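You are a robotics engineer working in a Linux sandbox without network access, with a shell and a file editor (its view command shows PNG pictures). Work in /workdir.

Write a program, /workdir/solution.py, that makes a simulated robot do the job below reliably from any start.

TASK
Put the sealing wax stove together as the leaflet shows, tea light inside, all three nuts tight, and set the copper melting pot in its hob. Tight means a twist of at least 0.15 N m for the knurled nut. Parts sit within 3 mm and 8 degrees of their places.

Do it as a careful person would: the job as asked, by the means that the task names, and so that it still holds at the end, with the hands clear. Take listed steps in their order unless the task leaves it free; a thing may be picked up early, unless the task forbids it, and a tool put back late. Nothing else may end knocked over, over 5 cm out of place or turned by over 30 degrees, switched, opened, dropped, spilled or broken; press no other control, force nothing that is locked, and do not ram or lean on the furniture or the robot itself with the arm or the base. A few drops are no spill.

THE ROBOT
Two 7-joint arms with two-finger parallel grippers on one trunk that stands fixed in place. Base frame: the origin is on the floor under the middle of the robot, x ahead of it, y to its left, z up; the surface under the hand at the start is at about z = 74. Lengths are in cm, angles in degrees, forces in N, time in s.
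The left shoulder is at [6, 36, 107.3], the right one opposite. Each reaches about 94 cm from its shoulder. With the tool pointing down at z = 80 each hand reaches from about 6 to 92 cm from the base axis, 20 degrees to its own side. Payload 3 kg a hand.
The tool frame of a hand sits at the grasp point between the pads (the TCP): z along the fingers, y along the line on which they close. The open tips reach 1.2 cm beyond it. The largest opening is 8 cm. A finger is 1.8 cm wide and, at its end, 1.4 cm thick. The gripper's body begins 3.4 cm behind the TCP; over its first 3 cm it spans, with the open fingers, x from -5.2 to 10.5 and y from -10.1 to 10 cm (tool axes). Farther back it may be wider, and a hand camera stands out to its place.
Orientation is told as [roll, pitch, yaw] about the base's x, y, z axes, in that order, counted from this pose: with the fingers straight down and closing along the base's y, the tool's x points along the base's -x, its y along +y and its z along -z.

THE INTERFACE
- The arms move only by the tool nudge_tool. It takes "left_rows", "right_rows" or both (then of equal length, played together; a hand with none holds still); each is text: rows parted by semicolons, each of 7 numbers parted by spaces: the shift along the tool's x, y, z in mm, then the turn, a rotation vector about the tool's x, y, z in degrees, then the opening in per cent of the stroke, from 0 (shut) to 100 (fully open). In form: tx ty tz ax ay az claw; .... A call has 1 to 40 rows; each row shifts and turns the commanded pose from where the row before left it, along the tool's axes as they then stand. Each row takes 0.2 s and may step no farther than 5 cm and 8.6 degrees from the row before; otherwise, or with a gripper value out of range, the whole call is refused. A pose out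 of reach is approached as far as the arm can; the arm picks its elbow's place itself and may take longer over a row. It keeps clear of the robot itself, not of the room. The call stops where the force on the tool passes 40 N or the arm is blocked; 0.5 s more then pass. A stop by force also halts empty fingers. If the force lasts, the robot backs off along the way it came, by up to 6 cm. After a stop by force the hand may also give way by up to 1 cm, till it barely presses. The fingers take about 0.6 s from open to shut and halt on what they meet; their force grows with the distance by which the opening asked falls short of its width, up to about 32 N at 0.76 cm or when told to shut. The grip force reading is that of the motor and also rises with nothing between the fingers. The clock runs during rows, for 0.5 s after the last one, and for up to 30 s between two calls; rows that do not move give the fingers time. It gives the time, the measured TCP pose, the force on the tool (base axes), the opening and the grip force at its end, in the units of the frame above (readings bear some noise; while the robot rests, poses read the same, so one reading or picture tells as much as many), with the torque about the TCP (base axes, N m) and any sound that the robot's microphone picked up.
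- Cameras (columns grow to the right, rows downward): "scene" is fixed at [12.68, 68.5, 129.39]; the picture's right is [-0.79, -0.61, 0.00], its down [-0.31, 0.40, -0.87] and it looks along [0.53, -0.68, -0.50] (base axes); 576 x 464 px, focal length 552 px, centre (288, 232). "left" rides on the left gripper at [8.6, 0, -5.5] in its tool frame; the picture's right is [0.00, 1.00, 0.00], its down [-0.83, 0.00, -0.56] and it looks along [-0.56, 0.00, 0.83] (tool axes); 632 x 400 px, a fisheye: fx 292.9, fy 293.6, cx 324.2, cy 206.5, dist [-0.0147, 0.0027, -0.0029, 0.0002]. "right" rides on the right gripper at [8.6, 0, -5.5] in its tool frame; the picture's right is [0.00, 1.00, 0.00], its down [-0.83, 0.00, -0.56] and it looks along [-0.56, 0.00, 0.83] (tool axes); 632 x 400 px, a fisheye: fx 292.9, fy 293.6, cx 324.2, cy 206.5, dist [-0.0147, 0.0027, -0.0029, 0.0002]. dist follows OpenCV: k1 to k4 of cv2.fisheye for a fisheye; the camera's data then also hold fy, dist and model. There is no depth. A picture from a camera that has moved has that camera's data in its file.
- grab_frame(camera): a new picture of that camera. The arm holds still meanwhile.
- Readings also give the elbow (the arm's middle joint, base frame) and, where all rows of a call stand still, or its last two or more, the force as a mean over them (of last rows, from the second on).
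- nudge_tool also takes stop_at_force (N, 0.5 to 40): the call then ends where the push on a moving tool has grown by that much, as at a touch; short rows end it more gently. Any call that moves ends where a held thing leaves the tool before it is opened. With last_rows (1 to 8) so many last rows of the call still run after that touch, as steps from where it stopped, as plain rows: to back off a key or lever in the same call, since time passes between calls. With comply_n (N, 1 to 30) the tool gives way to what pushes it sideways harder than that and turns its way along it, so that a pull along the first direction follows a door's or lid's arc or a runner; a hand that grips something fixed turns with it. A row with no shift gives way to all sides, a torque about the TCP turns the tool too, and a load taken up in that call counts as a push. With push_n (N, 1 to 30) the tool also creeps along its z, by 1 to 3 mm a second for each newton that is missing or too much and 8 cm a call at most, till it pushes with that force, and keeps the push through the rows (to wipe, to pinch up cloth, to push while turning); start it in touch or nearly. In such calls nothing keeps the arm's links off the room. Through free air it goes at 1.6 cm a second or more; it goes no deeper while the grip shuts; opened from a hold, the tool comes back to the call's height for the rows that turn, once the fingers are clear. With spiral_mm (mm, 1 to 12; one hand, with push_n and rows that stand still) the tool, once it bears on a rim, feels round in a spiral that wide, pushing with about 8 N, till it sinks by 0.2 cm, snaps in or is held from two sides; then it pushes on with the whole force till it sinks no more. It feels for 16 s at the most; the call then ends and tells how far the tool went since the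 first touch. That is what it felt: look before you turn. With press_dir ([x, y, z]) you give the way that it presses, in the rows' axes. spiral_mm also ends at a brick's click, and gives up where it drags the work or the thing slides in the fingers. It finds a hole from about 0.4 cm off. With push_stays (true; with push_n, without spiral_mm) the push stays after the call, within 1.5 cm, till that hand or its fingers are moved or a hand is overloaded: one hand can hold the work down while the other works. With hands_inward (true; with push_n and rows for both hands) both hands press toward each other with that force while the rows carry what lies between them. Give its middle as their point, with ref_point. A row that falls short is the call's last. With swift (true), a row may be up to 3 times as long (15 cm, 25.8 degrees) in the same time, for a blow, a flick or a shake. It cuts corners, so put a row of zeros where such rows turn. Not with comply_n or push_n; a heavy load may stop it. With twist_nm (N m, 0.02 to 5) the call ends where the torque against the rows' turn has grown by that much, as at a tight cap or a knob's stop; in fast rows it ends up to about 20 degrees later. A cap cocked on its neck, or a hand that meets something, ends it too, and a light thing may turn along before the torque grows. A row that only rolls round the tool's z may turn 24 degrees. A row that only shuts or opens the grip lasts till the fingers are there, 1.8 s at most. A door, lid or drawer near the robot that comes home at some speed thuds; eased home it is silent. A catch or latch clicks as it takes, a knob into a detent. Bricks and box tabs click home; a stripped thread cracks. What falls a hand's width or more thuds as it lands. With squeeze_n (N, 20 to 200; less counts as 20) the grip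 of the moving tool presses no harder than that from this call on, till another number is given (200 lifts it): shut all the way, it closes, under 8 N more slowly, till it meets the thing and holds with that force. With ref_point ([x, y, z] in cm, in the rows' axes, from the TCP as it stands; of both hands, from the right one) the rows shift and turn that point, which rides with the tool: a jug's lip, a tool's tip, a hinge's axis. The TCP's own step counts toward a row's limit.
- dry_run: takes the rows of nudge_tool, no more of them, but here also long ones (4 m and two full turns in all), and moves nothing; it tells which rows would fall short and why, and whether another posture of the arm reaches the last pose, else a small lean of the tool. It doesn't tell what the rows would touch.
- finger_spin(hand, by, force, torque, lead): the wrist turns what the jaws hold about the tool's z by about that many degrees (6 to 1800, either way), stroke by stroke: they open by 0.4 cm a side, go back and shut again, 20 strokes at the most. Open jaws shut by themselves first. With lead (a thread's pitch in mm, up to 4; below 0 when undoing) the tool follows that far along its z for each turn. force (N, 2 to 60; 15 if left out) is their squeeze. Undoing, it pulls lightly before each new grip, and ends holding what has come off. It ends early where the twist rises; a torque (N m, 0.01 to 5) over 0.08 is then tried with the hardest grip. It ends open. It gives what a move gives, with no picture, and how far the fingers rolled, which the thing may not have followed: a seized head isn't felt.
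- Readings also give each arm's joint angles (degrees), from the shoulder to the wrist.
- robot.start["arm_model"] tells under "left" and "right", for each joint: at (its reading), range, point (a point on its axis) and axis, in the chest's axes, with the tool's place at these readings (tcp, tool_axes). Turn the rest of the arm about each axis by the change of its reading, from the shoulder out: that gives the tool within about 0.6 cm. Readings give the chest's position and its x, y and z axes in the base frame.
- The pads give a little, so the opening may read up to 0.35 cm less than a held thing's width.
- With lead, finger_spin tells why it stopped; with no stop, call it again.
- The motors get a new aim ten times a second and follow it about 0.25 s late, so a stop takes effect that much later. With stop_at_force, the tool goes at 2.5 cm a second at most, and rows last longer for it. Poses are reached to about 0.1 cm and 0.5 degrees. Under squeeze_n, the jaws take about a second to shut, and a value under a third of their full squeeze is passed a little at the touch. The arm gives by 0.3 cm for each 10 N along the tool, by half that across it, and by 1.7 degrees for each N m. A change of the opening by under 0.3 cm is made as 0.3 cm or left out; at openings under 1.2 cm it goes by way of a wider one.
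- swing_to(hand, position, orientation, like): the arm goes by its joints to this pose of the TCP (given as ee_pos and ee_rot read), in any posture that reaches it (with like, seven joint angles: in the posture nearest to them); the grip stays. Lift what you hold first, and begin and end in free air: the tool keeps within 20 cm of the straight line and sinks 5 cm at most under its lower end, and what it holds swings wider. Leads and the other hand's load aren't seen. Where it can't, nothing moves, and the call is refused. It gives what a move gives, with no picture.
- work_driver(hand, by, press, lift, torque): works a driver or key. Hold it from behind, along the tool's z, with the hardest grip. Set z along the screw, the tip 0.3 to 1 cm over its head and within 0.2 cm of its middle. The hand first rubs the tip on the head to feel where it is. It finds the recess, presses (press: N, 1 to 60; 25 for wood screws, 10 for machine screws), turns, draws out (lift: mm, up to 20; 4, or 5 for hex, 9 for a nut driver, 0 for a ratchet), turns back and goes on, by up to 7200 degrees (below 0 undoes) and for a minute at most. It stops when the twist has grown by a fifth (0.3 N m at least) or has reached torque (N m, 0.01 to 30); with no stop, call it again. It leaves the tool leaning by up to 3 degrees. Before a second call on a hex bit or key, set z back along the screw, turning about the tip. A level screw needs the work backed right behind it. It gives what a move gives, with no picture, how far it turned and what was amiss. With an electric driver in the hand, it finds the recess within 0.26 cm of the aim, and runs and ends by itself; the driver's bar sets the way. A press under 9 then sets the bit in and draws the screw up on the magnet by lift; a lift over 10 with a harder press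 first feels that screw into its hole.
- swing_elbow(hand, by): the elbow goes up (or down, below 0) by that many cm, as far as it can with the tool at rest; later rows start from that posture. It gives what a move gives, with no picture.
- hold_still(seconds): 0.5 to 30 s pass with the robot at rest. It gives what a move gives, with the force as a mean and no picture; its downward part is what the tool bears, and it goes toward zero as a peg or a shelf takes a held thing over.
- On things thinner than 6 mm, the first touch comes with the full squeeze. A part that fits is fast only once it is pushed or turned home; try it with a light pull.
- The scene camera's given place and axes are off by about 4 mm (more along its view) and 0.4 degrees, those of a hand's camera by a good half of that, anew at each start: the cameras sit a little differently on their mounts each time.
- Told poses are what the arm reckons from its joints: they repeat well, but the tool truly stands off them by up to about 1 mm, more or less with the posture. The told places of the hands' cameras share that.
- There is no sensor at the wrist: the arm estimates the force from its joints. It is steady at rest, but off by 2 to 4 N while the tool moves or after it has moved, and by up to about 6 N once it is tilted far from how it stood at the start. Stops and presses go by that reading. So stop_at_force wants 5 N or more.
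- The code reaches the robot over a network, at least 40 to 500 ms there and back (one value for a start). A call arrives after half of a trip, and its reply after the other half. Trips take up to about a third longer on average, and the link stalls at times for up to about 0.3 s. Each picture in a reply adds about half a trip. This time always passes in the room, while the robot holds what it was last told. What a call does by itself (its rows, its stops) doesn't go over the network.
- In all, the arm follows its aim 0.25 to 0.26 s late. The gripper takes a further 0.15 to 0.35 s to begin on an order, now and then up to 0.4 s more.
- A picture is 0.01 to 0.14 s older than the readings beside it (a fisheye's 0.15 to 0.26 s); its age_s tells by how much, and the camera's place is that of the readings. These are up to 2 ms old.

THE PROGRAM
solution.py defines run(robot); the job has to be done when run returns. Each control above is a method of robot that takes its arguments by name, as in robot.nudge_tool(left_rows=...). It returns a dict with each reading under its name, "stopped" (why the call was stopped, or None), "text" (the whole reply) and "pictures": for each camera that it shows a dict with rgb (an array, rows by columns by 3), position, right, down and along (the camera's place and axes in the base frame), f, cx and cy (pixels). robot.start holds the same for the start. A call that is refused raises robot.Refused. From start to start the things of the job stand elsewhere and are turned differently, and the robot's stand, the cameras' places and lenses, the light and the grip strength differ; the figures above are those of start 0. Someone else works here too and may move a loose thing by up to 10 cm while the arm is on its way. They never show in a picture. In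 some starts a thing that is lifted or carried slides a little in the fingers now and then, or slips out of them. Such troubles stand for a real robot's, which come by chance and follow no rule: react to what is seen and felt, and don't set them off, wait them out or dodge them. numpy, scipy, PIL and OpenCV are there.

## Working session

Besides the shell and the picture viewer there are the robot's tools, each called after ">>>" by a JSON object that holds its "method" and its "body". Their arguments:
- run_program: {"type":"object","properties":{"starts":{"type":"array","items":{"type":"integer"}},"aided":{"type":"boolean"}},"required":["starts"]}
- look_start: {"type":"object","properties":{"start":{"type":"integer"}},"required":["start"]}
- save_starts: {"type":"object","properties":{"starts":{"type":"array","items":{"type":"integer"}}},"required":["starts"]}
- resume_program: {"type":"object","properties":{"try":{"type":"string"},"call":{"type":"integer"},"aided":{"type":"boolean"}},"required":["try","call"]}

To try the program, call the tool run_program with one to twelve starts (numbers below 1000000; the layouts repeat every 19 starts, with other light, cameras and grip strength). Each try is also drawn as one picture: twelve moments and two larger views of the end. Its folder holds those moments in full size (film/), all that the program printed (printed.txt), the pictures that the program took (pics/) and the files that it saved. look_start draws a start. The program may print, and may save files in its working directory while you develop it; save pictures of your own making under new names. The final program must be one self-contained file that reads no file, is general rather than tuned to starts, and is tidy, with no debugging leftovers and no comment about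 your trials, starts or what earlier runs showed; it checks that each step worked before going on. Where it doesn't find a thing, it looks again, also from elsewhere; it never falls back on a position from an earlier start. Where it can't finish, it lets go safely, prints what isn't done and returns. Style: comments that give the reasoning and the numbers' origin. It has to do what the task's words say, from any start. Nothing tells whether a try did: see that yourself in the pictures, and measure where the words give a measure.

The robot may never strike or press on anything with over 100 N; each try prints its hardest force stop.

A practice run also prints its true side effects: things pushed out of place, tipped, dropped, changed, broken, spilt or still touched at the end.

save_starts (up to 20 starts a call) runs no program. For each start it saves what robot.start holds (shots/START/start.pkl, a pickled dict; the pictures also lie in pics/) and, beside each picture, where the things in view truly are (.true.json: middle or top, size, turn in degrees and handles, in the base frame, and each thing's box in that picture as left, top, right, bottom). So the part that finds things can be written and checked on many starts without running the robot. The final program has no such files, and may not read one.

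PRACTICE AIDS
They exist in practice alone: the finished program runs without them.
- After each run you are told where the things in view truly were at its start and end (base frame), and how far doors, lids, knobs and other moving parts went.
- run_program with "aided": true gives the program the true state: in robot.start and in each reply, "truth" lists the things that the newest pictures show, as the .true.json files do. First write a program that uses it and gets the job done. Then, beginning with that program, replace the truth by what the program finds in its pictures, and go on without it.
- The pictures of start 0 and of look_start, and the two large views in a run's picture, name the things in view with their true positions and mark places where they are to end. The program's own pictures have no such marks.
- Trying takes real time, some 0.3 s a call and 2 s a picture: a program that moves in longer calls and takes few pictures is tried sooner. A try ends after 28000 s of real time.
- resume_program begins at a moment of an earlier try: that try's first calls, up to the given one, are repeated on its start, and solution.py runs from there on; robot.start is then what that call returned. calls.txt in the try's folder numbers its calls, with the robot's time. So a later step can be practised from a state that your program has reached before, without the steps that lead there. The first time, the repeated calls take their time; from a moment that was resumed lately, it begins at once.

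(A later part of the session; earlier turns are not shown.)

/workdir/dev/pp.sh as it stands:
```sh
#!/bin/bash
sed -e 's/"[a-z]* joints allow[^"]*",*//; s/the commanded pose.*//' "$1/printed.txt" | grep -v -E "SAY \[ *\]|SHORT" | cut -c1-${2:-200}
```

>>> {"method": "resume_program", "body": {"try": "008_start3", "call": 99, "aided": true}}

```text
start 3: the program ran to its end; ended at 355 s after 75 calls; force stops 0; side effects: stove hob is still touched; picture: runs/011_start3/film.png
truly, at the start (base frame, cm): stove base middle [64.9, -9.7, 79.0], turned 78.0 degrees; tea light middle [63.2, -44.0, 75.7], turned -90.0 degrees; brass pillar middle [72.1, 11.3, 77.2], turned -115.0 degrees; brass pillar middle [59.3, 15.2, 77.2], turned -16.0 degrees; brass pillar middle [53.6, 13.1, 76.3], turned 172.0 degrees; hob plate middle [63.3, 5.4, 76.5], turned -90.0 degrees; copper melting pot middle [73.2, -47.0, 76.2], turned 96.0 degrees; knurled nut middle [64.9, -24.4, 75.6], turned -136.0 degrees; knurled nut middle [63.5, -30.8, 75.6], turned 17.0 degrees; knurled nut middle [76.8, -29.6, 75.6], turned -164.0 degrees; stove work board middle [69.4, -12.6, 75.1], turned -90.0 degrees
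truly, at the end (base frame, cm): stove base middle [64.3, -9.5, 79.1], turned 74.0 degrees; tea light middle [64.4, -9.5, 77.4], turned -107.0 degrees; brass pillar middle [67.6, -6.3, 79.4], turned -120.0 degrees; brass pillar middle [65.4, -14.0, 79.4], turned -20.0 degrees; brass pillar middle [59.9, -8.2, 79.5], turned 168.0 degrees; hob plate middle [64.4, -9.6, 81.9], turned -46.0 degrees; copper melting pot middle [73.3, -47.0, 76.2], turned 96.0 degrees; knurled nut middle [65.0, -24.4, 75.6], turned -136.0 degrees; knurled nut middle [60.0, -8.2, 82.9], turned -82.0 degrees; knurled nut middle [76.8, -29.6, 75.6], turned -164.0 degrees; stove work board middle [69.5, -12.6, 75.1], turned -90.0 degrees; stove leaflet middle [99.8, -7.7, 87.3], turned -89.0 degrees
 -80.0)] stopped in row 3 (right hand): the torque grew by the amount asked; the commanded pose is  
t327.7 right aim None pos [60.03, -8.59, 83.7] [0.1, 0.0, 53.1] F [0.3, -0.2, 0.1] T [0.2, 0.17, -0.09] op 3.88 0.2
open [60.03, -8.59, 83.7] [0.1, 0.0, 53.1] F [0.3, -0.2, 0.1] T [0.2, 0.17, -0.09] 3.88 LF [0.3, 1.8, 11.4] 0.01 [('base', [64.5, -9.6, 79.0], 76.0), (' nut', [60.1, -8.5, 82.8], -80.0)] None 
t329.1 right aim [60.1 -8.6 83.7] pos [60.08, -8.59, 83.63] [0.1, 0.0, 65.3] F [-1.9, -1.7, 1.1] T [0.35, 0.03, -0.04] op 3.88 0.1
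t330.3 right aim None pos [60.08, -8.54, 83.66] [0.1, 0.0, 65.3] F [-3.1, -0.1, -1.0] T [0.29, 0.07, -0.06] op 2.41 25.6
shut [60.08, -8.54, 83.66] [0.1, 0.0, 65.3] F [-3.1, -0.1, -1.0] T [0.29, 0.07, -0.06] 2.41 LF [1.0, 0.9, 11.1] 0.01 [('base', [64.5, -9.6, 79.1], 76.0), (' nut', [60.1, -8.5, 82.8], -80.0)] None 
STOP stopped in row 3 (right hand): the torque grew by the amount asked; the commanded pose is now the measured one
fast [60.06, -8.55, 83.67] [0.2, 0.0, 53.8] F [0.3, -0.4, -0.3] T [0.4, 0.18, 0.04] 2.38 LF [1.1, 0.9, 11.4] 0.03 [('base', [64.5, -9.6, 79.1], 76.0), (' nut', [60.1, -8.5, 82.8], -80.0)] stopped in row 3 (right hand): the torque grew by the amount asked; the commanded pose is  
t333.0 right aim None pos [60.05, -8.56, 83.68] [0.1, -0.1, 53.8] F [0.9, -2.3, -0.2] T [0.41, 0.21, 0.06] op 3.88 0.0
open [60.05, -8.56, 83.68] [0.1, -0.1, 53.8] F [0.9, -2.3, -0.2] T [0.41, 0.21, 0.06] 3.88 LF [0.1, 1.4, 11.5] 0.01 [('base', [64.5, -9.6, 79.0], 76.0), (' nut', [60.1, -8.5, 82.8], -80.0)] None 
t334.3 right aim [60.1 -8.6 83.7] pos [60.14, -8.62, 83.68] [0.1, 0.0, 65.1] F [1.3, -0.2, 0.3] T [0.29, 0.15, 0.02] op 3.88 0.0
t335.6 right aim None pos [60.09, -8.61, 83.68] [0.2, 0.0, 65.1] F [-2.2, -0.4, 1.1] T [0.4, 0.11, 0.02] op 2.41 26.5
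shut [60.09, -8.61, 83.68] [0.2, 0.0, 65.1] F [-2.2, -0.4, 1.1] T [0.4, 0.11, 0.02] 2.41 LF [0.8, 1.0, 12.4] -0.02 [('base', [64.6, -9.6, 79.1], 76.0), (' nut', [60.1, -8.5, 82.8], -80.0)] None 
t336.9 right aim None pos [60.09, -8.6, 83.69] [0.2, 0.0, 65.1] F [-0.2, -1.0, 1.5] T [0.4, 0.03, 0.01] op 3.82 0.1
t338.5 right aim [60.1 -8.6 83.7] pos [60.11, -8.64, 83.69] [-0.1, 0.1, 34.8] F [1.4, -1.8, 0.2] T [0.35, 0.21, -0.1] op 3.82 0.1
   SAY ['fingers rolled: 60.0', 'strokes: 2']
spin [59.99, -8.24, 83.81] [0.3, -0.4, 10.5] F [0.6, -1.5, 0.0] T [0.24, 0.17, -0.2] 3.84 LF [0.6, 4.3, 12.2] -0.12 [('base', [64.3, -9.5, 79.1], 74.0), (' nut', [60.0, -8.2, 82.9], -82.0)] None
```

```bash
cd /workdir; dev/pp.sh runs/011_start3 330 | grep -v "^t[0-9.]* right" | sed -e "s/'base', //; s/' nut', //"
```

```text
open [60.14, -8.63, 83.69] [0.1, 0.1, 35.2] F [0.6, -2.5, -1.7] T [0.6, 0.09, -0.21] 3.78 LF [0.2, -0.2, 1.8] -0.01 [([64.6, -9.6, 79.0], 77.0), ([60.1, -8.6, 82.8], -27.0)] None 
t287.2 left aim [ 70  10 100] pos [70.03, 9.99, 99.96] [-0.1, 0.1, -130.2] F [1.9, 0.2, 1.6] T [-0.02, 0.17, 0.17] op 0.0 20.2
t289.0 left aim [71.68 -4.19 89.6 ] pos [71.6, -4.17, 89.54] [-0.3, -39.9, -130.0] F [-0.2, 1.9, 3.1] T [0.03, -0.03, 0.09] op 0.0 20.2
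t290.2 left aim [69.68 -8.19 85.1 ] pos [69.71, -8.25, 85.07] [-0.2, -39.9, -130.0] F [0.7, 1.6, 2.7] T [-0.02, 0.04, -0.04] op 0.0 20.2
STOP stopped in row 11 (left hand): the force on the tool changed by as much as was asked; 
t293.1 left aim [69.68 -8.19 82.6 ] pos [69.74, -8.25, 83.61] [-0.3, -39.9, -130.0] F [-0.3, 2.4, 3.6] T [-0.05, 0.11, 0.12] op 0.0 20.4
t294.3 left aim None pos [69.79, -8.23, 83.61] [0.2, -39.9, -130.2] F [-0.5, 0.5, 9.7] T [0.16, 0.06, -0.01] op 0.0 19.9
every row is in reach
every row is in reach
open [60.14, -8.61, 83.72] [-0.1, 0.2, 65.0] F [-1.3, 0.5, 0.0] T [0.07, -0.1, 0.02] 3.78 LF [1.1, 3.5, 15.8] -0.09 [([64.6, -9.6, 79.0], 77.0), ([60.1, -8.6, 82.8], -27.0)] None 
shut [60.12, -8.61, 83.74] [0.3, -0.1, 65.0] F [0.4, 0.0, 1.4] T [0.2, 0.05, -0.06] 2.41 LF [1.3, 1.8, 10.8] -0.09 [([64.6, -9.6, 79.0], 77.0), ([60.1, -8.6, 82.8], -27.0)] None 
turn [60.13, -8.61, 83.73] [0.0, -0.1, 57.1] F [0.2, -0.7, 2.2] T [0.32, -0.09, 0.02] 2.41 LF [-0.2, 3.7, 11.4] -0.1 [([64.6, -9.6, 79.0], 77.0), ([60.1, -8.6, 82.8], -35.0)] None 
turn [60.13, -8.61, 83.73] [0.0, 0.2, 49.5] F [3.9, -1.0, -0.8] T [0.39, 0.16, -0.01] 2.41 LF [-0.1, 5.1, 15.7] -0.08 [([64.6, -9.6, 79.0], 77.0), ([60.1, -8.6, 82.8], -42.0)] None 
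turn [60.14, -8.62, 83.73] [0.0, 0.1, 41.4] F [1.2, -2.4, -0.3] T [0.49, 0.05, 0.01] 2.41 LF [0.1, 0.6, 10.2] -0.1 [([64.6, -9.6, 79.0], 77.0), ([60.1, -8.6, 82.8], -50.0)] None 
turn [60.14, -8.62, 83.72] [0.0, 0.1, 33.3] F [1.2, -1.3, 1.6] T [0.35, -0.01, 0.03] 2.41 LF [0.3, 0.8, 10.7] -0.1 [([64.6, -9.6, 79.0], 77.0), ([60.1, -8.6, 82.8], -58.0)] None 
turn [60.13, -8.63, 83.73] [0.0, 0.0, 25.2] F [0.9, -0.8, -0.2] T [0.19, 0.06, 0.23] 2.41 LF [0.2, 1.2, 11.1] -0.1 [([64.6, -9.6, 79.1], 77.0), ([60.1, -8.6, 82.8], -65.0)] None 
turn [60.12, -8.63, 83.72] [0.0, -0.1, 17.4] F [0.0, -3.4, 0.3] T [0.36, -0.15, -0.03] 2.39 LF [-0.1, 3.6, 15.0] -0.11 [([64.6, -9.7, 79.1], 77.0), ([60.1, -8.6, 82.8], -66.0)] None 
turn [60.08, -8.63, 83.73] [0.0, 0.3, 9.5] F [-0.8, -0.5, -0.8] T [0.09, -0.05, 0.01] 2.38 LF [0.5, 0.5, 10.3] -0.09 [([64.6, -9.6, 79.1], 77.0), ([60.1, -8.6, 82.8], -67.0)] None 
turn [60.07, -8.61, 83.72] [0.0, 0.2, 1.5] F [1.4, -2.5, 2.1] T [0.3, 0.01, 0.16] 2.38 LF [0.2, 3.5, 15.1] -0.11 [([64.6, -9.6, 79.0], 76.0), ([60.1, -8.6, 82.8], -73.0)] None 
open [60.06, -8.61, 83.73] [0.0, 0.2, 1.0] F [1.1, -1.7, 2.1] T [0.27, 0.09, 0.04] 3.88 LF [-0.1, 1.4, 12.7] -0.15 [([64.6, -9.6, 79.1], 76.0), ([60.1, -8.6, 82.8], -73.0)] None 
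back [60.12, -8.71, 83.68] [0.2, 0.2, 65.3] F [1.4, -3.0, 0.3] T [0.56, 0.24, -0.07] 3.88 LF [0.5, 1.0, 12.2] -0.11 [([64.6, -9.6, 79.0], 76.0), ([60.1, -8.6, 82.8], -73.0)] None 
shut [60.11, -8.56, 83.69] [0.2, 0.2, 65.1] F [-1.5, -0.7, 0.3] T [0.38, 0.02, -0.05] 2.38 LF [1.2, 1.3, 12.5] -0.1 [([64.6, -9.6, 79.1], 76.0), ([60.1, -8.6, 82.8], -73.0)] None 
turn [60.13, -8.59, 83.72] [0.4, 0.1, 57.6] F [-1.1, 0.0, -1.6] T [0.39, 0.12, 0.33] 2.38 LF [-0.1, 3.4, 12.7] -0.26 [([64.6, -9.6, 79.1], 76.0), ([60.1, -8.6, 82.8], -75.0)] None 
turn [60.07, -8.58, 83.69] [0.1, 0.0, 49.4] F [1.3, -0.5, -2.0] T [0.27, 0.16, 0.11] 2.41 LF [1.4, 1.0, 13.8] -0.2 [([64.6, -9.6, 79.0], 76.0), ([60.1, -8.5, 82.8], -76.0)] None 
turn [60.09, -8.56, 83.69] [0.0, 0.0, 41.5] F [-1.4, -1.8, 0.8] T [0.32, -0.09, 0.09] 2.41 LF [2.1, 0.9, 11.4] -0.19 [([64.6, -9.6, 79.0], 76.0), ([60.1, -8.5, 82.8], -76.0)] None 
turn [60.06, -8.59, 83.69] [0.1, 0.0, 33.4] F [-0.2, -1.7, 0.9] T [0.38, 0.07, 0.0] 2.38 LF [2.2, 0.9, 11.4] -0.17 [([64.6, -9.6, 79.1], 76.0), ([60.1, -8.5, 82.8], -76.0)] None 
turn [60.07, -8.58, 83.7] [0.1, -0.1, 25.9] F [-0.5, 1.3, 0.5] T [0.34, 0.09, 0.36] 2.38 LF [2.7, 0.4, 11.2] -0.18 [([64.6, -9.6, 79.1], 76.0), ([60.1, -8.5, 82.8], -76.0)] None 
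turn [60.08, -8.57, 83.71] [0.2, 0.0, 17.4] F [-1.7, 0.9, 0.6] T [0.45, 0.02, 0.18] 2.41 LF [3.1, 0.2, 11.3] -0.17 [([64.6, -9.6, 79.1], 76.0), ([60.1, -8.5, 82.8], -76.0)] None 
turn [60.09, -8.57, 83.7] [0.2, 0.5, 9.3] F [-1.5, 1.4, 0.3] T [0.29, -0.03, -0.11] 2.41 LF [2.3, 0.6, 11.3] -0.16 [([64.6, -9.6, 79.1], 76.0), ([60.1, -8.5, 82.8], -76.0)] None 
turn [60.09, -8.57, 83.7] [-0.2, 0.4, 1.4] F [-2.1, 1.1, 0.3] T [0.32, -0.03, -0.2] 2.38 LF [2.0, 0.5, 11.1] -0.14 [([64.6, -9.6, 79.1], 76.0), ([60.1, -8.5, 82.8], -76.0)] None 
open [60.07, -8.57, 83.72] [-0.2, 0.3, 1.4] F [-0.9, -1.6, -0.1] T [0.36, -0.03, -0.21] 3.88 LF [1.1, 1.4, 11.6] -0.13 [([64.6, -9.6, 79.0], 76.0), ([60.1, -8.5, 82.8], -76.0)] None 
back [60.15, -8.66, 83.64] [-0.1, 0.3, 65.4] F [-1.5, 0.0, 0.4] T [0.17, -0.14, -0.07] 3.88 LF [1.1, 1.4, 11.7] -0.12 [([64.6, -9.6, 79.0], 76.0), ([60.1, -8.5, 82.8], -76.0)] None 
shut [60.09, -8.57, 83.65] [0.3, 0.1, 65.1] F [-1.5, -0.3, -1.4] T [0.29, 0.05, 0.0] 2.39 LF [1.3, 0.6, 11.4] 0.02 [([64.6, -9.6, 79.1], 76.0), ([60.1, -8.5, 82.8], -76.0)] None 
STOP stopped in row 3 (right hand): the torque grew by the amount asked; 
fast [60.03, -8.59, 83.67] [0.1, -0.1, 53.6] F [-1.0, -0.7, 1.2] T [0.23, 0.03, -0.05] 2.38 LF [0.7, 1.9, 11.4] 0.03 [([64.6, -9.6, 79.1], 76.0), ([60.1, -8.5, 82.8], -80.0)] stopped in row 3 (right hand): the torque grew by the amount asked; 
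open [60.03, -8.59, 83.7] [0.1, 0.0, 53.1] F [0.3, -0.2, 0.1] T [0.2, 0.17, -0.09] 3.88 LF [0.3, 1.8, 11.4] 0.01 [([64.5, -9.6, 79.0], 76.0), ([60.1, -8.5, 82.8], -80.0)] None 
shut [60.08, -8.54, 83.66] [0.1, 0.0, 65.3] F [-3.1, -0.1, -1.0] T [0.29, 0.07, -0.06] 2.41 LF [1.0, 0.9, 11.1] 0.01 [([64.5, -9.6, 79.1], 76.0), ([60.1, -8.5, 82.8], -80.0)] None 
STOP stopped in row 3 (right hand): the torque grew by the amount asked; 
fast [60.06, -8.55, 83.67] [0.2, 0.0, 53.8] F [0.3, -0.4, -0.3] T [0.4, 0.18, 0.04] 2.38 LF [1.1, 0.9, 11.4] 0.03 [([64.5, -9.6, 79.1], 76.0), ([60.1, -8.5, 82.8], -80.0)] stopped in row 3 (right hand): the torque grew by the amount asked; 
open [60.05, -8.56, 83.68] [0.1, -0.1, 53.8] F [0.9, -2.3, -0.2] T [0.41, 0.21, 0.06] 3.88 LF [0.1, 1.4, 11.5] 0.01 [([64.5, -9.6, 79.0], 76.0), ([60.1, -8.5, 82.8], -80.0)] None 
shut [60.09, -8.61, 83.68] [0.2, 0.0, 65.1] F [-2.2, -0.4, 1.1] T [0.4, 0.11, 0.02] 2.41 LF [0.8, 1.0, 12.4] -0.02 [([64.6, -9.6, 79.1], 76.0), ([60.1, -8.5, 82.8], -80.0)] None 
   SAY ['fingers rolled: 60.0', 'strokes: 2']
spin [59.99, -8.24, 83.81] [0.3, -0.4, 10.5] F [0.6, -1.5, 0.0] T [0.24, 0.17, -0.2] 3.84 LF [0.6, 4.3, 12.2] -0.12 [([64.3, -9.5, 79.1], 74.0), ([60.0, -8.2, 82.9], -82.0)] None 
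```

```bash
cd /workdir; ls; ls dev runs; cat dev/lib0.py; cat layouts.txt | head -150
```

```text
dev
layouts.txt
pics
runs
shots
solution.py
start0
tab.py
dev:
e1.py
e2.py
e3.py
e4.py
e5.py
e6.py
lib0.py
m1.py
m2.py
mont.py
pp.sh
vis0.py

runs:
002_start1
003_start0
004_start5
005_start5
006_start7
007_start3
008_start3
009_start3
010_start3
011_start3
import numpy as np, cv2, pickle, time
from scipy.spatial.transform import Rotation as Rot
R0=np.diag([-1.,1,-1])
def rot(rpy): return Rot.from_euler('xyz',rpy,degrees=True).as_matrix()@R0
class Bot:
    def __init__(s,robot):
        s.r=robot; s.last=robot.start; s.claw={'left':100,'right':100}; s.log=[]
        s.cmd={h:s.pose(h) for h in ('left','right')}
    def pose(s,h): return np.array(s.last[h+'_ee_pos'],float),rot(s.last[h+'_ee_rot'])
    def rows(s,h,p,R,claw=None,step=4.0,astep=8.0,start=None):
        p0,Ra=start or s.cmd[h]; p=np.array(p,float)
        rv=Rot.from_matrix(Ra.T@R).as_rotvec(degrees=True)
        n=max(1,int(np.ceil(max(np.linalg.norm(p-p0)/step,np.linalg.norm(rv)/astep))))
        out=[];Rc=Ra
        c=s.claw[h] if claw is None else claw
        for i in range(n):
            d=Rc.T@(p-p0)/n*10
            out.append([*d,*(rv/n),c]); Rc=Rc@Rot.from_rotvec(rv/n,degrees=True).as_matrix()
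        return out
    def send(s,h,rows,**k):
        for i in range(0,len(rows),40):
            s.last=s.r.nudge_tool(**{h+'_rows':'; '.join(' '.join('%.3f'%v for v in r) for r in rows[i:i+40])},**k)
            if s.last['stopped']: print('STOP',s.last['stopped']); break
        s.claw[h]=rows[-1][6]
        return s.last
    def go(s,h,p,rpy=(0,0,0),claw=None,step=4.0,astep=8.0,**k):
        R=rot(rpy) if np.size(rpy)==3 else rpy
        r=s.send(h,s.rows(h,p,R,claw,step,astep)+([] if k else [[0,0,0,0,0,0,s.claw[h] if claw is None else claw]]),**k)
        pm,Rm=s.pose(h)
        if r['stopped'] or np.linalg.norm(pm-p)>0.8: print('  SHORT',r['text'].split('time:')[0][:300], [l for l in r['text'].split('\n') if 'short' in l]); s.cmd[h]=(pm,Rm)
        else: s.cmd[h]=(np.array(p,float),R)
        s.show(h,p); return r
    def grip(s,h,c,**k):
        r=s.send(h,[[0,0,0,0,0,0,c]],**k); s.show(h); return r
    def show(s,h,p=None):
        r=s.last
        print('t%.1f'%r['time'],h,'aim',None if p is None else np.round(p,2),'pos',r[h+'_ee_pos'],r[h+'_ee_rot'],'F',r[h+'_force'],'T',r[h+'_torque'],'op',r[h+'_opening'],r[h+'_grasp_force'])
    def snap(s,cam,tag=''):
        r=s.r.grab_frame(camera=cam)
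        s.log.append((tag,cam,r,s.last));s.truth=r.get('truth'); return r['pictures'][cam]
    def save(s,name='log.pkl'): pickle.dump(s.log,open(name,'wb'))
def things(r,name): return [t for t in r['truth'] if t['name']==name]
def say(r):
    keys=('time','left_','right_','chest')
    print('   SAY',[l for l in r['text'].split('\n') if not l.startswith(keys)])
def pol(a): return np.array([np.cos(np.radians(a)),np.sin(np.radians(a))])
def near(a,step,to): return a+step*round((to-a)/step)
def tr(b,cam,*names):
    b.snap(cam,'t')
    for t in b.truth:
        if any(n in t['name'] for n in names): print('   TRUE',t['name'],t['centre'],t['yaw'],t['tilt'],{k:v for k,v in t.items() if k not in('name','centre','yaw','tilt','size','box','foot_top_z')})
0 [56.79, 20.64, 104.54] [51.27, -14.51, 104.36] [ 12.68  68.5  129.39] [-0.01, 0.01, 107.31]
    brass pillar [57.6, 37.5, 77.2] [1.4, 1.4, 4.6] -109.0 0 [74.9, 79.5]
    brass pillar [61.6, 5.4, 77.2] [1.4, 1.4, 4.6] 179.0 0 [74.9, 79.5]
    brass pillar [76.3, 22.8, 77.2] [1.4, 1.4, 4.6] -6.0 0 [74.9, 79.5]
    copper melting pot [59.7, -17.8, 76.2] [4.2, 4.2, 2.6] -150.0 0 [74.9, 77.5]
    hob plate [63.1, 19.1, 76.5] [11.7, 11.7, 0.4] -89.0 0 [76.3, 76.7]
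    knurled nut [61.0, -30.1, 75.6] [2.5, 2.5, 1.4] -116.0 0 [74.9, 76.3]
    knurled nut [67.6, -10.2, 75.6] [2.5, 2.5, 1.4] -79.0 0 [74.9, 76.3]
    knurled nut [75.3, -28.0, 75.6] [2.5, 2.5, 1.4] -55.0 0 [74.9, 76.3]
    stove base [72.6, 2.4, 79.0] [13.1, 13.1, 8.3] 97.0 0 [74.9, 83.2]
    stove work board [69.5, 1.2, 75.1] [74.0, 29.0, 2.3] -89.0 0 [74.0, 76.3]
    tea light [55.0, -32.3, 75.5] [3.8, 3.8, 1.6] -132.0 26 [73.6, 77.4]
1 [52.94, 21.02, 107.99] [47.34, -26.37, 100.54] [ 35.08  67.54 119.8 ] [-0.0, -0.0, 107.3]
    brass pillar [79.8, 13.7, 77.2] [1.4, 1.4, 4.6] -103.0 0 [74.9, 79.5]
    brass pillar [79.8, 28.4, 77.2] [1.4, 1.4, 4.6] 77.0 0 [74.9, 79.5]
    brass pillar [84.0, 25.5, 77.2] [1.4, 1.4, 4.6] -50.0 0 [74.9, 79.5]
    copper melting pot [78.9, -19.0, 76.2] [4.2, 4.2, 2.6] -101.0 0 [74.9, 77.5]
    hob plate [69.5, 22.8, 76.5] [11.7, 11.7, 0.4] -94.0 0 [76.3, 76.7]
    knurled nut [59.8, -28.0, 75.6] [2.5, 2.5, 1.4] 150.0 0 [74.9, 76.3]
    knurled nut [67.0, -2.6, 75.6] [2.5, 2.5, 1.4] 128.0 0 [74.9, 76.3]
    knurled nut [67.4, -11.9, 75.6] [2.5, 2.5, 1.4] -154.0 0 [74.9, 76.3]
    stove base [82.7, 0.0, 79.0] [13.1, 13.1, 8.3] 61.0 0 [74.9, 83.2]
    stove work board [74.3, 4.5, 75.1] [74.0, 29.0, 2.3] -94.0 0 [74.0, 76.3]
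    tea light [66.5, -19.4, 75.7] [3.8, 3.8, 1.6] -94.0 0 [74.9, 76.5]
2 [50.33, 30.03, 105.99] [59.33, -23.58, 109.83] [ -3.15  97.84 142.24] [-0.01, -0.01, 107.31]
    brass pillar [57.6, 30.2, 76.3] [1.4, 1.4, 4.6] -99.0 0 [74.0, 78.6]
    brass pillar [68.1, 40.2, 77.2] [1.4, 1.4, 4.6] 103.0 0 [74.9, 79.5]
    brass pillar [81.6, 5.7, 77.2] [1.4, 1.4, 4.6] -96.0 0 [74.9, 79.5]
    copper melting pot [78.0, -16.7, 76.2] [4.2, 4.2, 2.6] 76.0 0 [74.9, 77.5]
    hob plate [68.0, 22.0, 76.5] [11.7, 11.7, 0.4] -90.0 0 [76.3, 76.7]
    knurled nut [67.4, -17.3, 75.6] [2.5, 2.5, 1.4] -147.0 0 [74.9, 76.3]
    knurled nut [81.0, -22.7, 75.6] [2.5, 2.5, 1.4] -136.0 0 [74.9, 76.3]
    knurled nut [82.6, -10.3, 75.6] [2.5, 2.5, 1.4] -81.0 0 [74.9, 76.3]
    stove base [65.5, 5.6, 79.0] [13.1, 13.1, 8.3] 50.0 0 [74.9, 83.2]
    tea light [71.7, -30.3, 75.7] [3.8, 3.8, 1.6] 9.0 0 [74.9, 76.5]
3 [40.54, 6.48, 107.93] [61.37, -33.16, 108.46] [ 24.39  57.45 125.37] [-0.01, -0.0, 107.31]
    brass pillar [53.6, 13.1, 76.3] [1.4, 1.4, 4.6] 172.0 0 [74.0, 78.6]
    brass pillar [59.3, 15.2, 77.2] [1.4, 1.4, 4.6] -16.0 0 [74.9, 79.5]
    brass pillar [72.1, 11.3, 77.2] [1.4, 1.4, 4.6] -115.0 0 [74.9, 79.5]
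    copper melting pot [73.2, -47.0, 76.2] [4.2, 4.2, 2.6] 96.0 0 [74.9, 77.5]
    hob plate [63.3, 5.4, 76.5] [11.7, 11.7, 0.4] -90.0 0 [76.3, 76.7]
    knurled nut [63.5, -30.8, 75.6] [2.5, 2.5, 1.4] 17.0 0 [74.9, 76.3]
    knurled nut [64.9, -24.4, 75.6] [2.5, 2.5, 1.4] -136.0 0 [74.9, 76.3]
    knurled nut [76.8, -29.6, 75.6] [2.5, 2.5, 1.4] -164.0 0 [74.9, 76.3]
    stove base [64.9, -9.7, 79.0] [13.1, 13.1, 8.3] 78.0 0 [74.9, 83.2]
    stove work board [69.4, -12.6, 75.1] [74.0, 29.0, 2.3] -90.0 0 [74.0, 76.3]
    tea light [63.2, -44.0, 75.7] [3.8, 3.8, 1.6] -90.0 0 [74.9, 76.5]
4 [56.16, 22.06, 107.69] [47.76, -27.75, 104.85] [ 21.66  75.3  111.31] [0.0, -0.02, 107.29]
    brass pillar [60.4, 26.5, 77.2] [1.4, 1.4, 4.6] 101.0 0 [74.9, 79.5]
    brass pillar [66.4, 28.7, 77.2] [1.4, 1.4, 4.6] -155.0 0 [74.9, 79.5]
    brass pillar [78.8, 11.0, 77.2] [1.4, 1.4, 4.6] -93.0 0 [74.9, 79.5]
    copper melting pot [62.6, -41.0, 76.2] [4.2, 4.2, 2.6] -63.0 0 [74.9, 77.5]
    hob plate [63.0, 12.0, 76.5] [11.7, 11.7, 0.4] -90.0 0 [76.3, 76.7]
    knurled nut [53.8, -36.3, 75.1] [2.5, 2.5, 1.4] 14.0 49 [73.6, 76.7]
    knurled nut [62.1, -26.7, 75.6] [2.5, 2.5, 1.4] -3.0 0 [74.9, 76.3]
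    knurled nut [79.5, -19.4, 75.6] [2.5, 2.5, 1.4] -92.0 0 [74.9, 76.3]
    stove base [67.8, -5.6, 79.0] [13.1, 13.1, 8.3] 38.0 0 [74.9, 83.2]
    stove work board [69.0, -6.0, 75.1] [74.0, 29.0, 2.3] -90.0 0 [74.0, 76.3]
    tea light [75.2, -37.5, 75.7] [3.8, 3.8, 1.6] -121.0 0 [74.9, 76.5]
5 [48.85, 22.68, 106.65] [51.65, -26.25, 109.59] [  3.08  99.59 119.6 ] [-0.01, -0.02, 107.3]
    brass pillar [51.6, 32.7, 76.3] [1.4, 1.4, 4.6] 39.0 0 [74.0, 78.6]
    brass pillar [61.5, -1.8, 77.2] [1.4, 1.4, 4.6] 103.0 0 [74.9, 79.5]
    brass pillar [75.4, 30.4, 77.2] [1.4, 1.4, 4.6] 98.0 0 [74.9, 79.5]
    copper melting pot [72.9, -32.2, 76.2] [4.2, 4.2, 2.6] -71.0 0 [74.9, 77.5]
    hob plate [63.0, 17.0, 76.5] [11.7, 11.7, 0.4] -90.0 0 [76.3, 76.7]
    knurled nut [60.7, -19.9, 75.6] [2.5, 2.5, 1.4] 152.0 0 [74.9, 76.3]
    knurled nut [64.3, -11.3, 75.6] [2.5, 2.5, 1.4] 110.0 0 [74.9, 76.3]
    knurled nut [72.8, -26.3, 75.6] [2.5, 2.5, 1.4] 177.0 0 [74.9, 76.3]
    stove base [78.1, 0.6, 79.0] [13.1, 13.1, 8.3] -109.0 0 [74.9, 83.2]
    stove work board [69.0, -1.0, 75.1] [74.0, 29.0, 2.3] -90.0 0 [74.0, 76.3]
    tea light [70.5, -20.9, 75.7] [3.8, 3.8, 1.6] 127.0 0 [74.9, 76.5]
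6 [58.6, 22.03, 100.84] [50.22, -14.08, 103.06] [ 48.88  81.63 116.58] [-0.01, -0.01, 107.3]
    brass pillar [51.6, 5.4, 76.3] [1.4, 1.4, 4.6] -150.0 0 [74.0, 78.6]
    brass pillar [75.2, 5.0, 77.2] [1.4, 1.4, 4.6] -119.0 0 [74.9, 79.5]
    brass pillar [79.8, 24.1, 77.2] [1.4, 1.4, 4.6] -164.0 0 [74.9, 79.5]
    copper melting pot [75.2, -16.5, 76.2] [4.2, 4.2, 2.6] -13.0 0 [74.9, 77.5]
    hob plate [65.0, 26.3, 76.5] [11.7, 11.7, 0.4] -92.0 0 [76.3, 76.7]
    knurled nut [55.3, -17.5, 75.6] [2.5, 2.5, 1.4] 52.0 0 [74.9, 76.3]
    knurled nut [58.2, -27.3, 75.6] [2.5, 2.5, 1.4] 62.0 0 [74.9, 76.3]
    knurled nut [67.2, -6.5, 75.6] [2.5, 2.5, 1.4] 39.0 0 [74.9, 76.3]
    stove base [63.5, 8.4, 79.0] [13.1, 13.1, 8.3] -92.0 0 [74.9, 83.2]
    stove work board [70.3, 8.1, 75.1] [74.0, 29.0, 2.3] -92.0 0 [74.0, 76.3]
    tea light [68.0, -23.9, 75.7] [3.8, 3.8, 1.6] -24.0 0 [74.9, 76.5]
7 [51.78, 27.18, 101.1] [56.51, -23.79, 99.27] [ 60.76  85.17 107.72] [0.0, 0.01, 107.3]
    brass pillar [58.6, 29.4, 76.3] [1.4, 1.4, 4.6] 156.0 0 [74.0, 78.6]
    brass pillar [78.5, 32.5, 77.2] [1.4, 1.4, 4.6] -105.0 0 [74.9, 79.5]
    brass pillar [84.1, 11.9, 77.2] [1.4, 1.4, 4.6] 110.0 0 [74.9, 79.5]
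    copper melting pot [80.3, -25.2, 76.2] [4.2, 4.2, 2.6] 61.0 0 [74.9, 77.5]
    hob plate [68.0, 22.0, 76.5] [11.7, 11.7, 0.4] -90.0 0 [76.3, 76.7]
    knurled nut [70.9, -27.9, 75.6] [2.5, 2.5, 1.4] -168.0 0 [74.9, 76.3]
    knurled nut [71.0, -5.8, 75.6] [2.5, 2.5, 1.4] 65.0 0 [74.9, 76.3]
    knurled nut [82.5, -18.9, 75.6] [2.5, 2.5, 1.4] 117.0 0 [74.9, 76.3]
    stove base [67.2, 4.0, 79.0] [13.1, 13.1, 8.3] -90.0 0 [74.9, 83.2]
    stove work board [74.0, 4.0, 75.1] [74.0, 29.0, 2.3] -90.0 0 [74.0, 76.3]
    tea light [59.8, -12.7, 75.7] [3.8, 3.8, 1.6] 153.0 0 [74.9, 76.5]
8 [49.82, 22.0, 106.29] [61.55, -26.92, 105.89] [ 11.88 107.97 121.88] [0.01, -0.02, 107.31]
    brass pillar [53.1, 16.8, 76.3] [1.4, 1.4, 4.6] -115.0 0 [74.0, 78.6]
    brass pillar [58.8, 28.5, 77.2] [1.4, 1.4, 4.6] 73.0 0 [74.9, 79.5]
    brass pillar [60.3, 32.8, 77.2] [1.4, 1.4, 4.6] 0.0 0 [74.9, 79.5]
    copper melting pot [56.0, -24.1, 76.2] [4.2, 4.2, 2.6] 83.0 0 [74.9, 77.5]
    hob plate [63.0, 17.0, 76.5] [11.7, 11.7, 0.4] -90.0 0 [76.3, 76.7]
    knurled nut [62.2, -17.6, 75.6] [2.5, 2.5, 1.4] 143.0 0 [74.9, 76.3]
    knurled nut [74.5, 4.7, 75.6] [2.5, 2.5, 1.4] 111.0 0 [74.9, 76.3]
    knurled nut [75.3, -23.1, 75.6] [2.5, 2.5, 1.4] 12.0 0 [74.9, 76.3]
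    stove base [76.2, -6.7, 79.0] [13.1, 13.1, 8.3] 19.0 0 [74.9, 83.2]
    stove work board [69.0, -1.0, 75.1] [74.0, 29.0, 2.3] -90.0 0 [74.0, 76.3]
    tea light [75.7, -30.8, 75.7] [3.8, 3.8, 1.6] -28.0 0 [74.9, 76.5]
9 [58.34, 26.69, 110.04] [60.19, -35.27, 105.05] [ 52.5   86.06 117.12] [-0.0, -0.01, 107.31]
    brass pillar [56.3, 15.4, 76.3] [1.4, 1.4, 4.6] 22.0 0 [74.0, 78.6]
    brass pillar [64.5, 7.9, 77.2] [1.4, 1.4, 4.6] -157.0 0 [74.9, 79.5]
    brass pillar [83.5, 18.0, 77.2] [1.4, 1.4, 4.6] 92.0 0 [74.9, 79.5]
    copper melting pot [73.1, -28.7, 76.2] [4.2, 4.2, 2.6] -121.0 0 [74.9, 77.5]
    hob plate [69.6, 25.4, 76.5] [11.7, 11.7, 0.4] -92.0 0 [76.3, 76.7]
    knurled nut [64.3, -25.1, 75.6] [2.5, 2.5, 1.4] 108.0 0 [74.9, 76.3]
    knurled nut [67.3, -14.1, 75.6] [2.5, 2.5, 1.4] -126.0 0 [74.9, 76.3]
    knurled nut [76.9, 15.3, 75.6] [2.5, 2.5, 1.4] 26.0 0 [74.9, 76.3]
    stove base [79.3, 2.7, 79.0] [13.1, 13.1, 8.3] 99.0 0 [74.9, 83.2]
    stove work board [75.0, 7.2, 75.1] [74.0, 29.0, 2.3] -92.0 0 [74.0, 76.3]
    tea light [60.2, -19.5, 75.7] [3.8, 3.8, 1.6] 159.0 0 [74.9, 76.5]
10 [50.47, 11.48, 103.32] [40.44, -34.08, 101.86] [ 14.06  58.57 118.06] [0.0, -0.01, 107.29]
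    brass pillar [56.5, 20.8, 77.2] [1.4, 1.4, 4.6] 70.0 0 [74.9, 79.5]
    brass pillar [62.9, 20.1, 77.2] [1.4, 1.4, 4.6] 63.0 0 [74.9, 79.5]
    brass pillar [71.2, 17.0, 77.2] [1.4, 1.4, 4.6] -76.0 0 [74.9, 79.5]
    copper melting pot [59.1, -47.9, 76.2] [4.2, 4.2, 2.6] 169.0 0 [74.9, 77.5]
    hob plate [61.6, 3.7, 76.5] [11.7, 11.7, 0.4] -88.0 0 [76.3, 76.7]
    knurled nut [56.8, -39.0, 75.6] [2.5, 2.5, 1.4] -49.0 0 [74.9, 76.3]
    knurled nut [68.7, -49.4, 75.6] [2.5, 2.5, 1.4] 25.0 0 [74.9, 76.3]
    knurled nut [72.2, -5.4, 75.6] [2.5, 2.5, 1.4] -138.0 0 [74.9, 76.3]
    stove base [56.4, -13.2, 79.0] [13.1, 13.1, 8.3] -120.0 2 [74.6, 83.4]
    stove work board [68.3, -14.0, 75.1] [74.0, 29.0, 2.3] -88.0 0 [74.0, 76.3]
    tea light [65.4, -42.0, 75.7] [3.8, 3.8, 1.6] 45.0 0 [74.9, 76.5]
11 [56.02, 18.18, 102.27] [51.86, -37.7, 104.36] [  7.37  66.36 109.02] [0.0, 0.0, 107.31]
    brass pillar [52.6, 24.1, 76.3] [1.4, 1.4, 4.6] -29.0 0 [74.0, 78.6]
    brass pillar [63.2, -7.9, 77.2] [1.4, 1.4, 4.6] 25.0 0 [74.9, 79.5]
    brass pillar [72.8, 6.9, 77.2] [1.4, 1.4, 4.6] 10.0 0 [74.9, 79.5]
    copper melting pot [62.0, -28.6, 76.2] [4.2, 4.2, 2.6] 103.0 0 [74.9, 77.5]
    folding board [75.0, 5.0, 67.8] [50.0, 42.0, 0.9] -90.0 0 [67.4, 68.3]
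    hob plate [63.7, 12.5, 76.5] [11.7, 11.7, 0.4] -90.0 0 [76.3, 76.7]
    knurled nut [69.4, -40.6, 75.6] [2.5, 2.5, 1.4] 18.0 0 [74.9, 76.3]
    knurled nut [71.4, -17.1, 75.6] [2.5, 2.5, 1.4] -81.0 0 [74.9, 76.3]
    knurled nut [75.9, -33.4, 75.6] [2.5, 2.5, 1.4] 51.0 0 [74.9, 76.3]
    stove base [73.4, -3.3, 79.0] [13.1, 13.1, 8.3] -85.0 0 [74.9, 83.2]
    stove work board [69.6, -5.5, 75.1] [74.0, 29.0, 2.3] -90.0 0 [74.0, 76.3]
    tea light [76.6, -22.3, 75.7] [3.8, 3.8, 1.6] -101.0 0 [74.9, 76.5]
12 [62.31, 28.41, 106.6] [63.83, -25.13, 105.57] [ -9.15  80.93 124.49] [0.0, -0.0, 107.28]
    brass pillar [69.1, -1.6, 77.2] [1.4, 1.4, 4.6] -94.0 0 [74.9, 79.5]
    brass pillar [73.0, 33.4, 77.2] [1.4, 1.4, 4.6] -171.0 0 [74.9, 79.5]
    brass pillar [78.0, 20.0, 77.2] [1.4, 1.4, 4.6] 119.0 0 [74.9, 79.5]
    copper melting pot [77.9, -32.3, 76.2] [4.2, 4.2, 2.6] -2.0 0 [74.9, 77.5]
    folding board [80.0, 15.0, 67.8] [50.0, 42.0, 0.9] -90.0 0 [67.4, 68.3]
```

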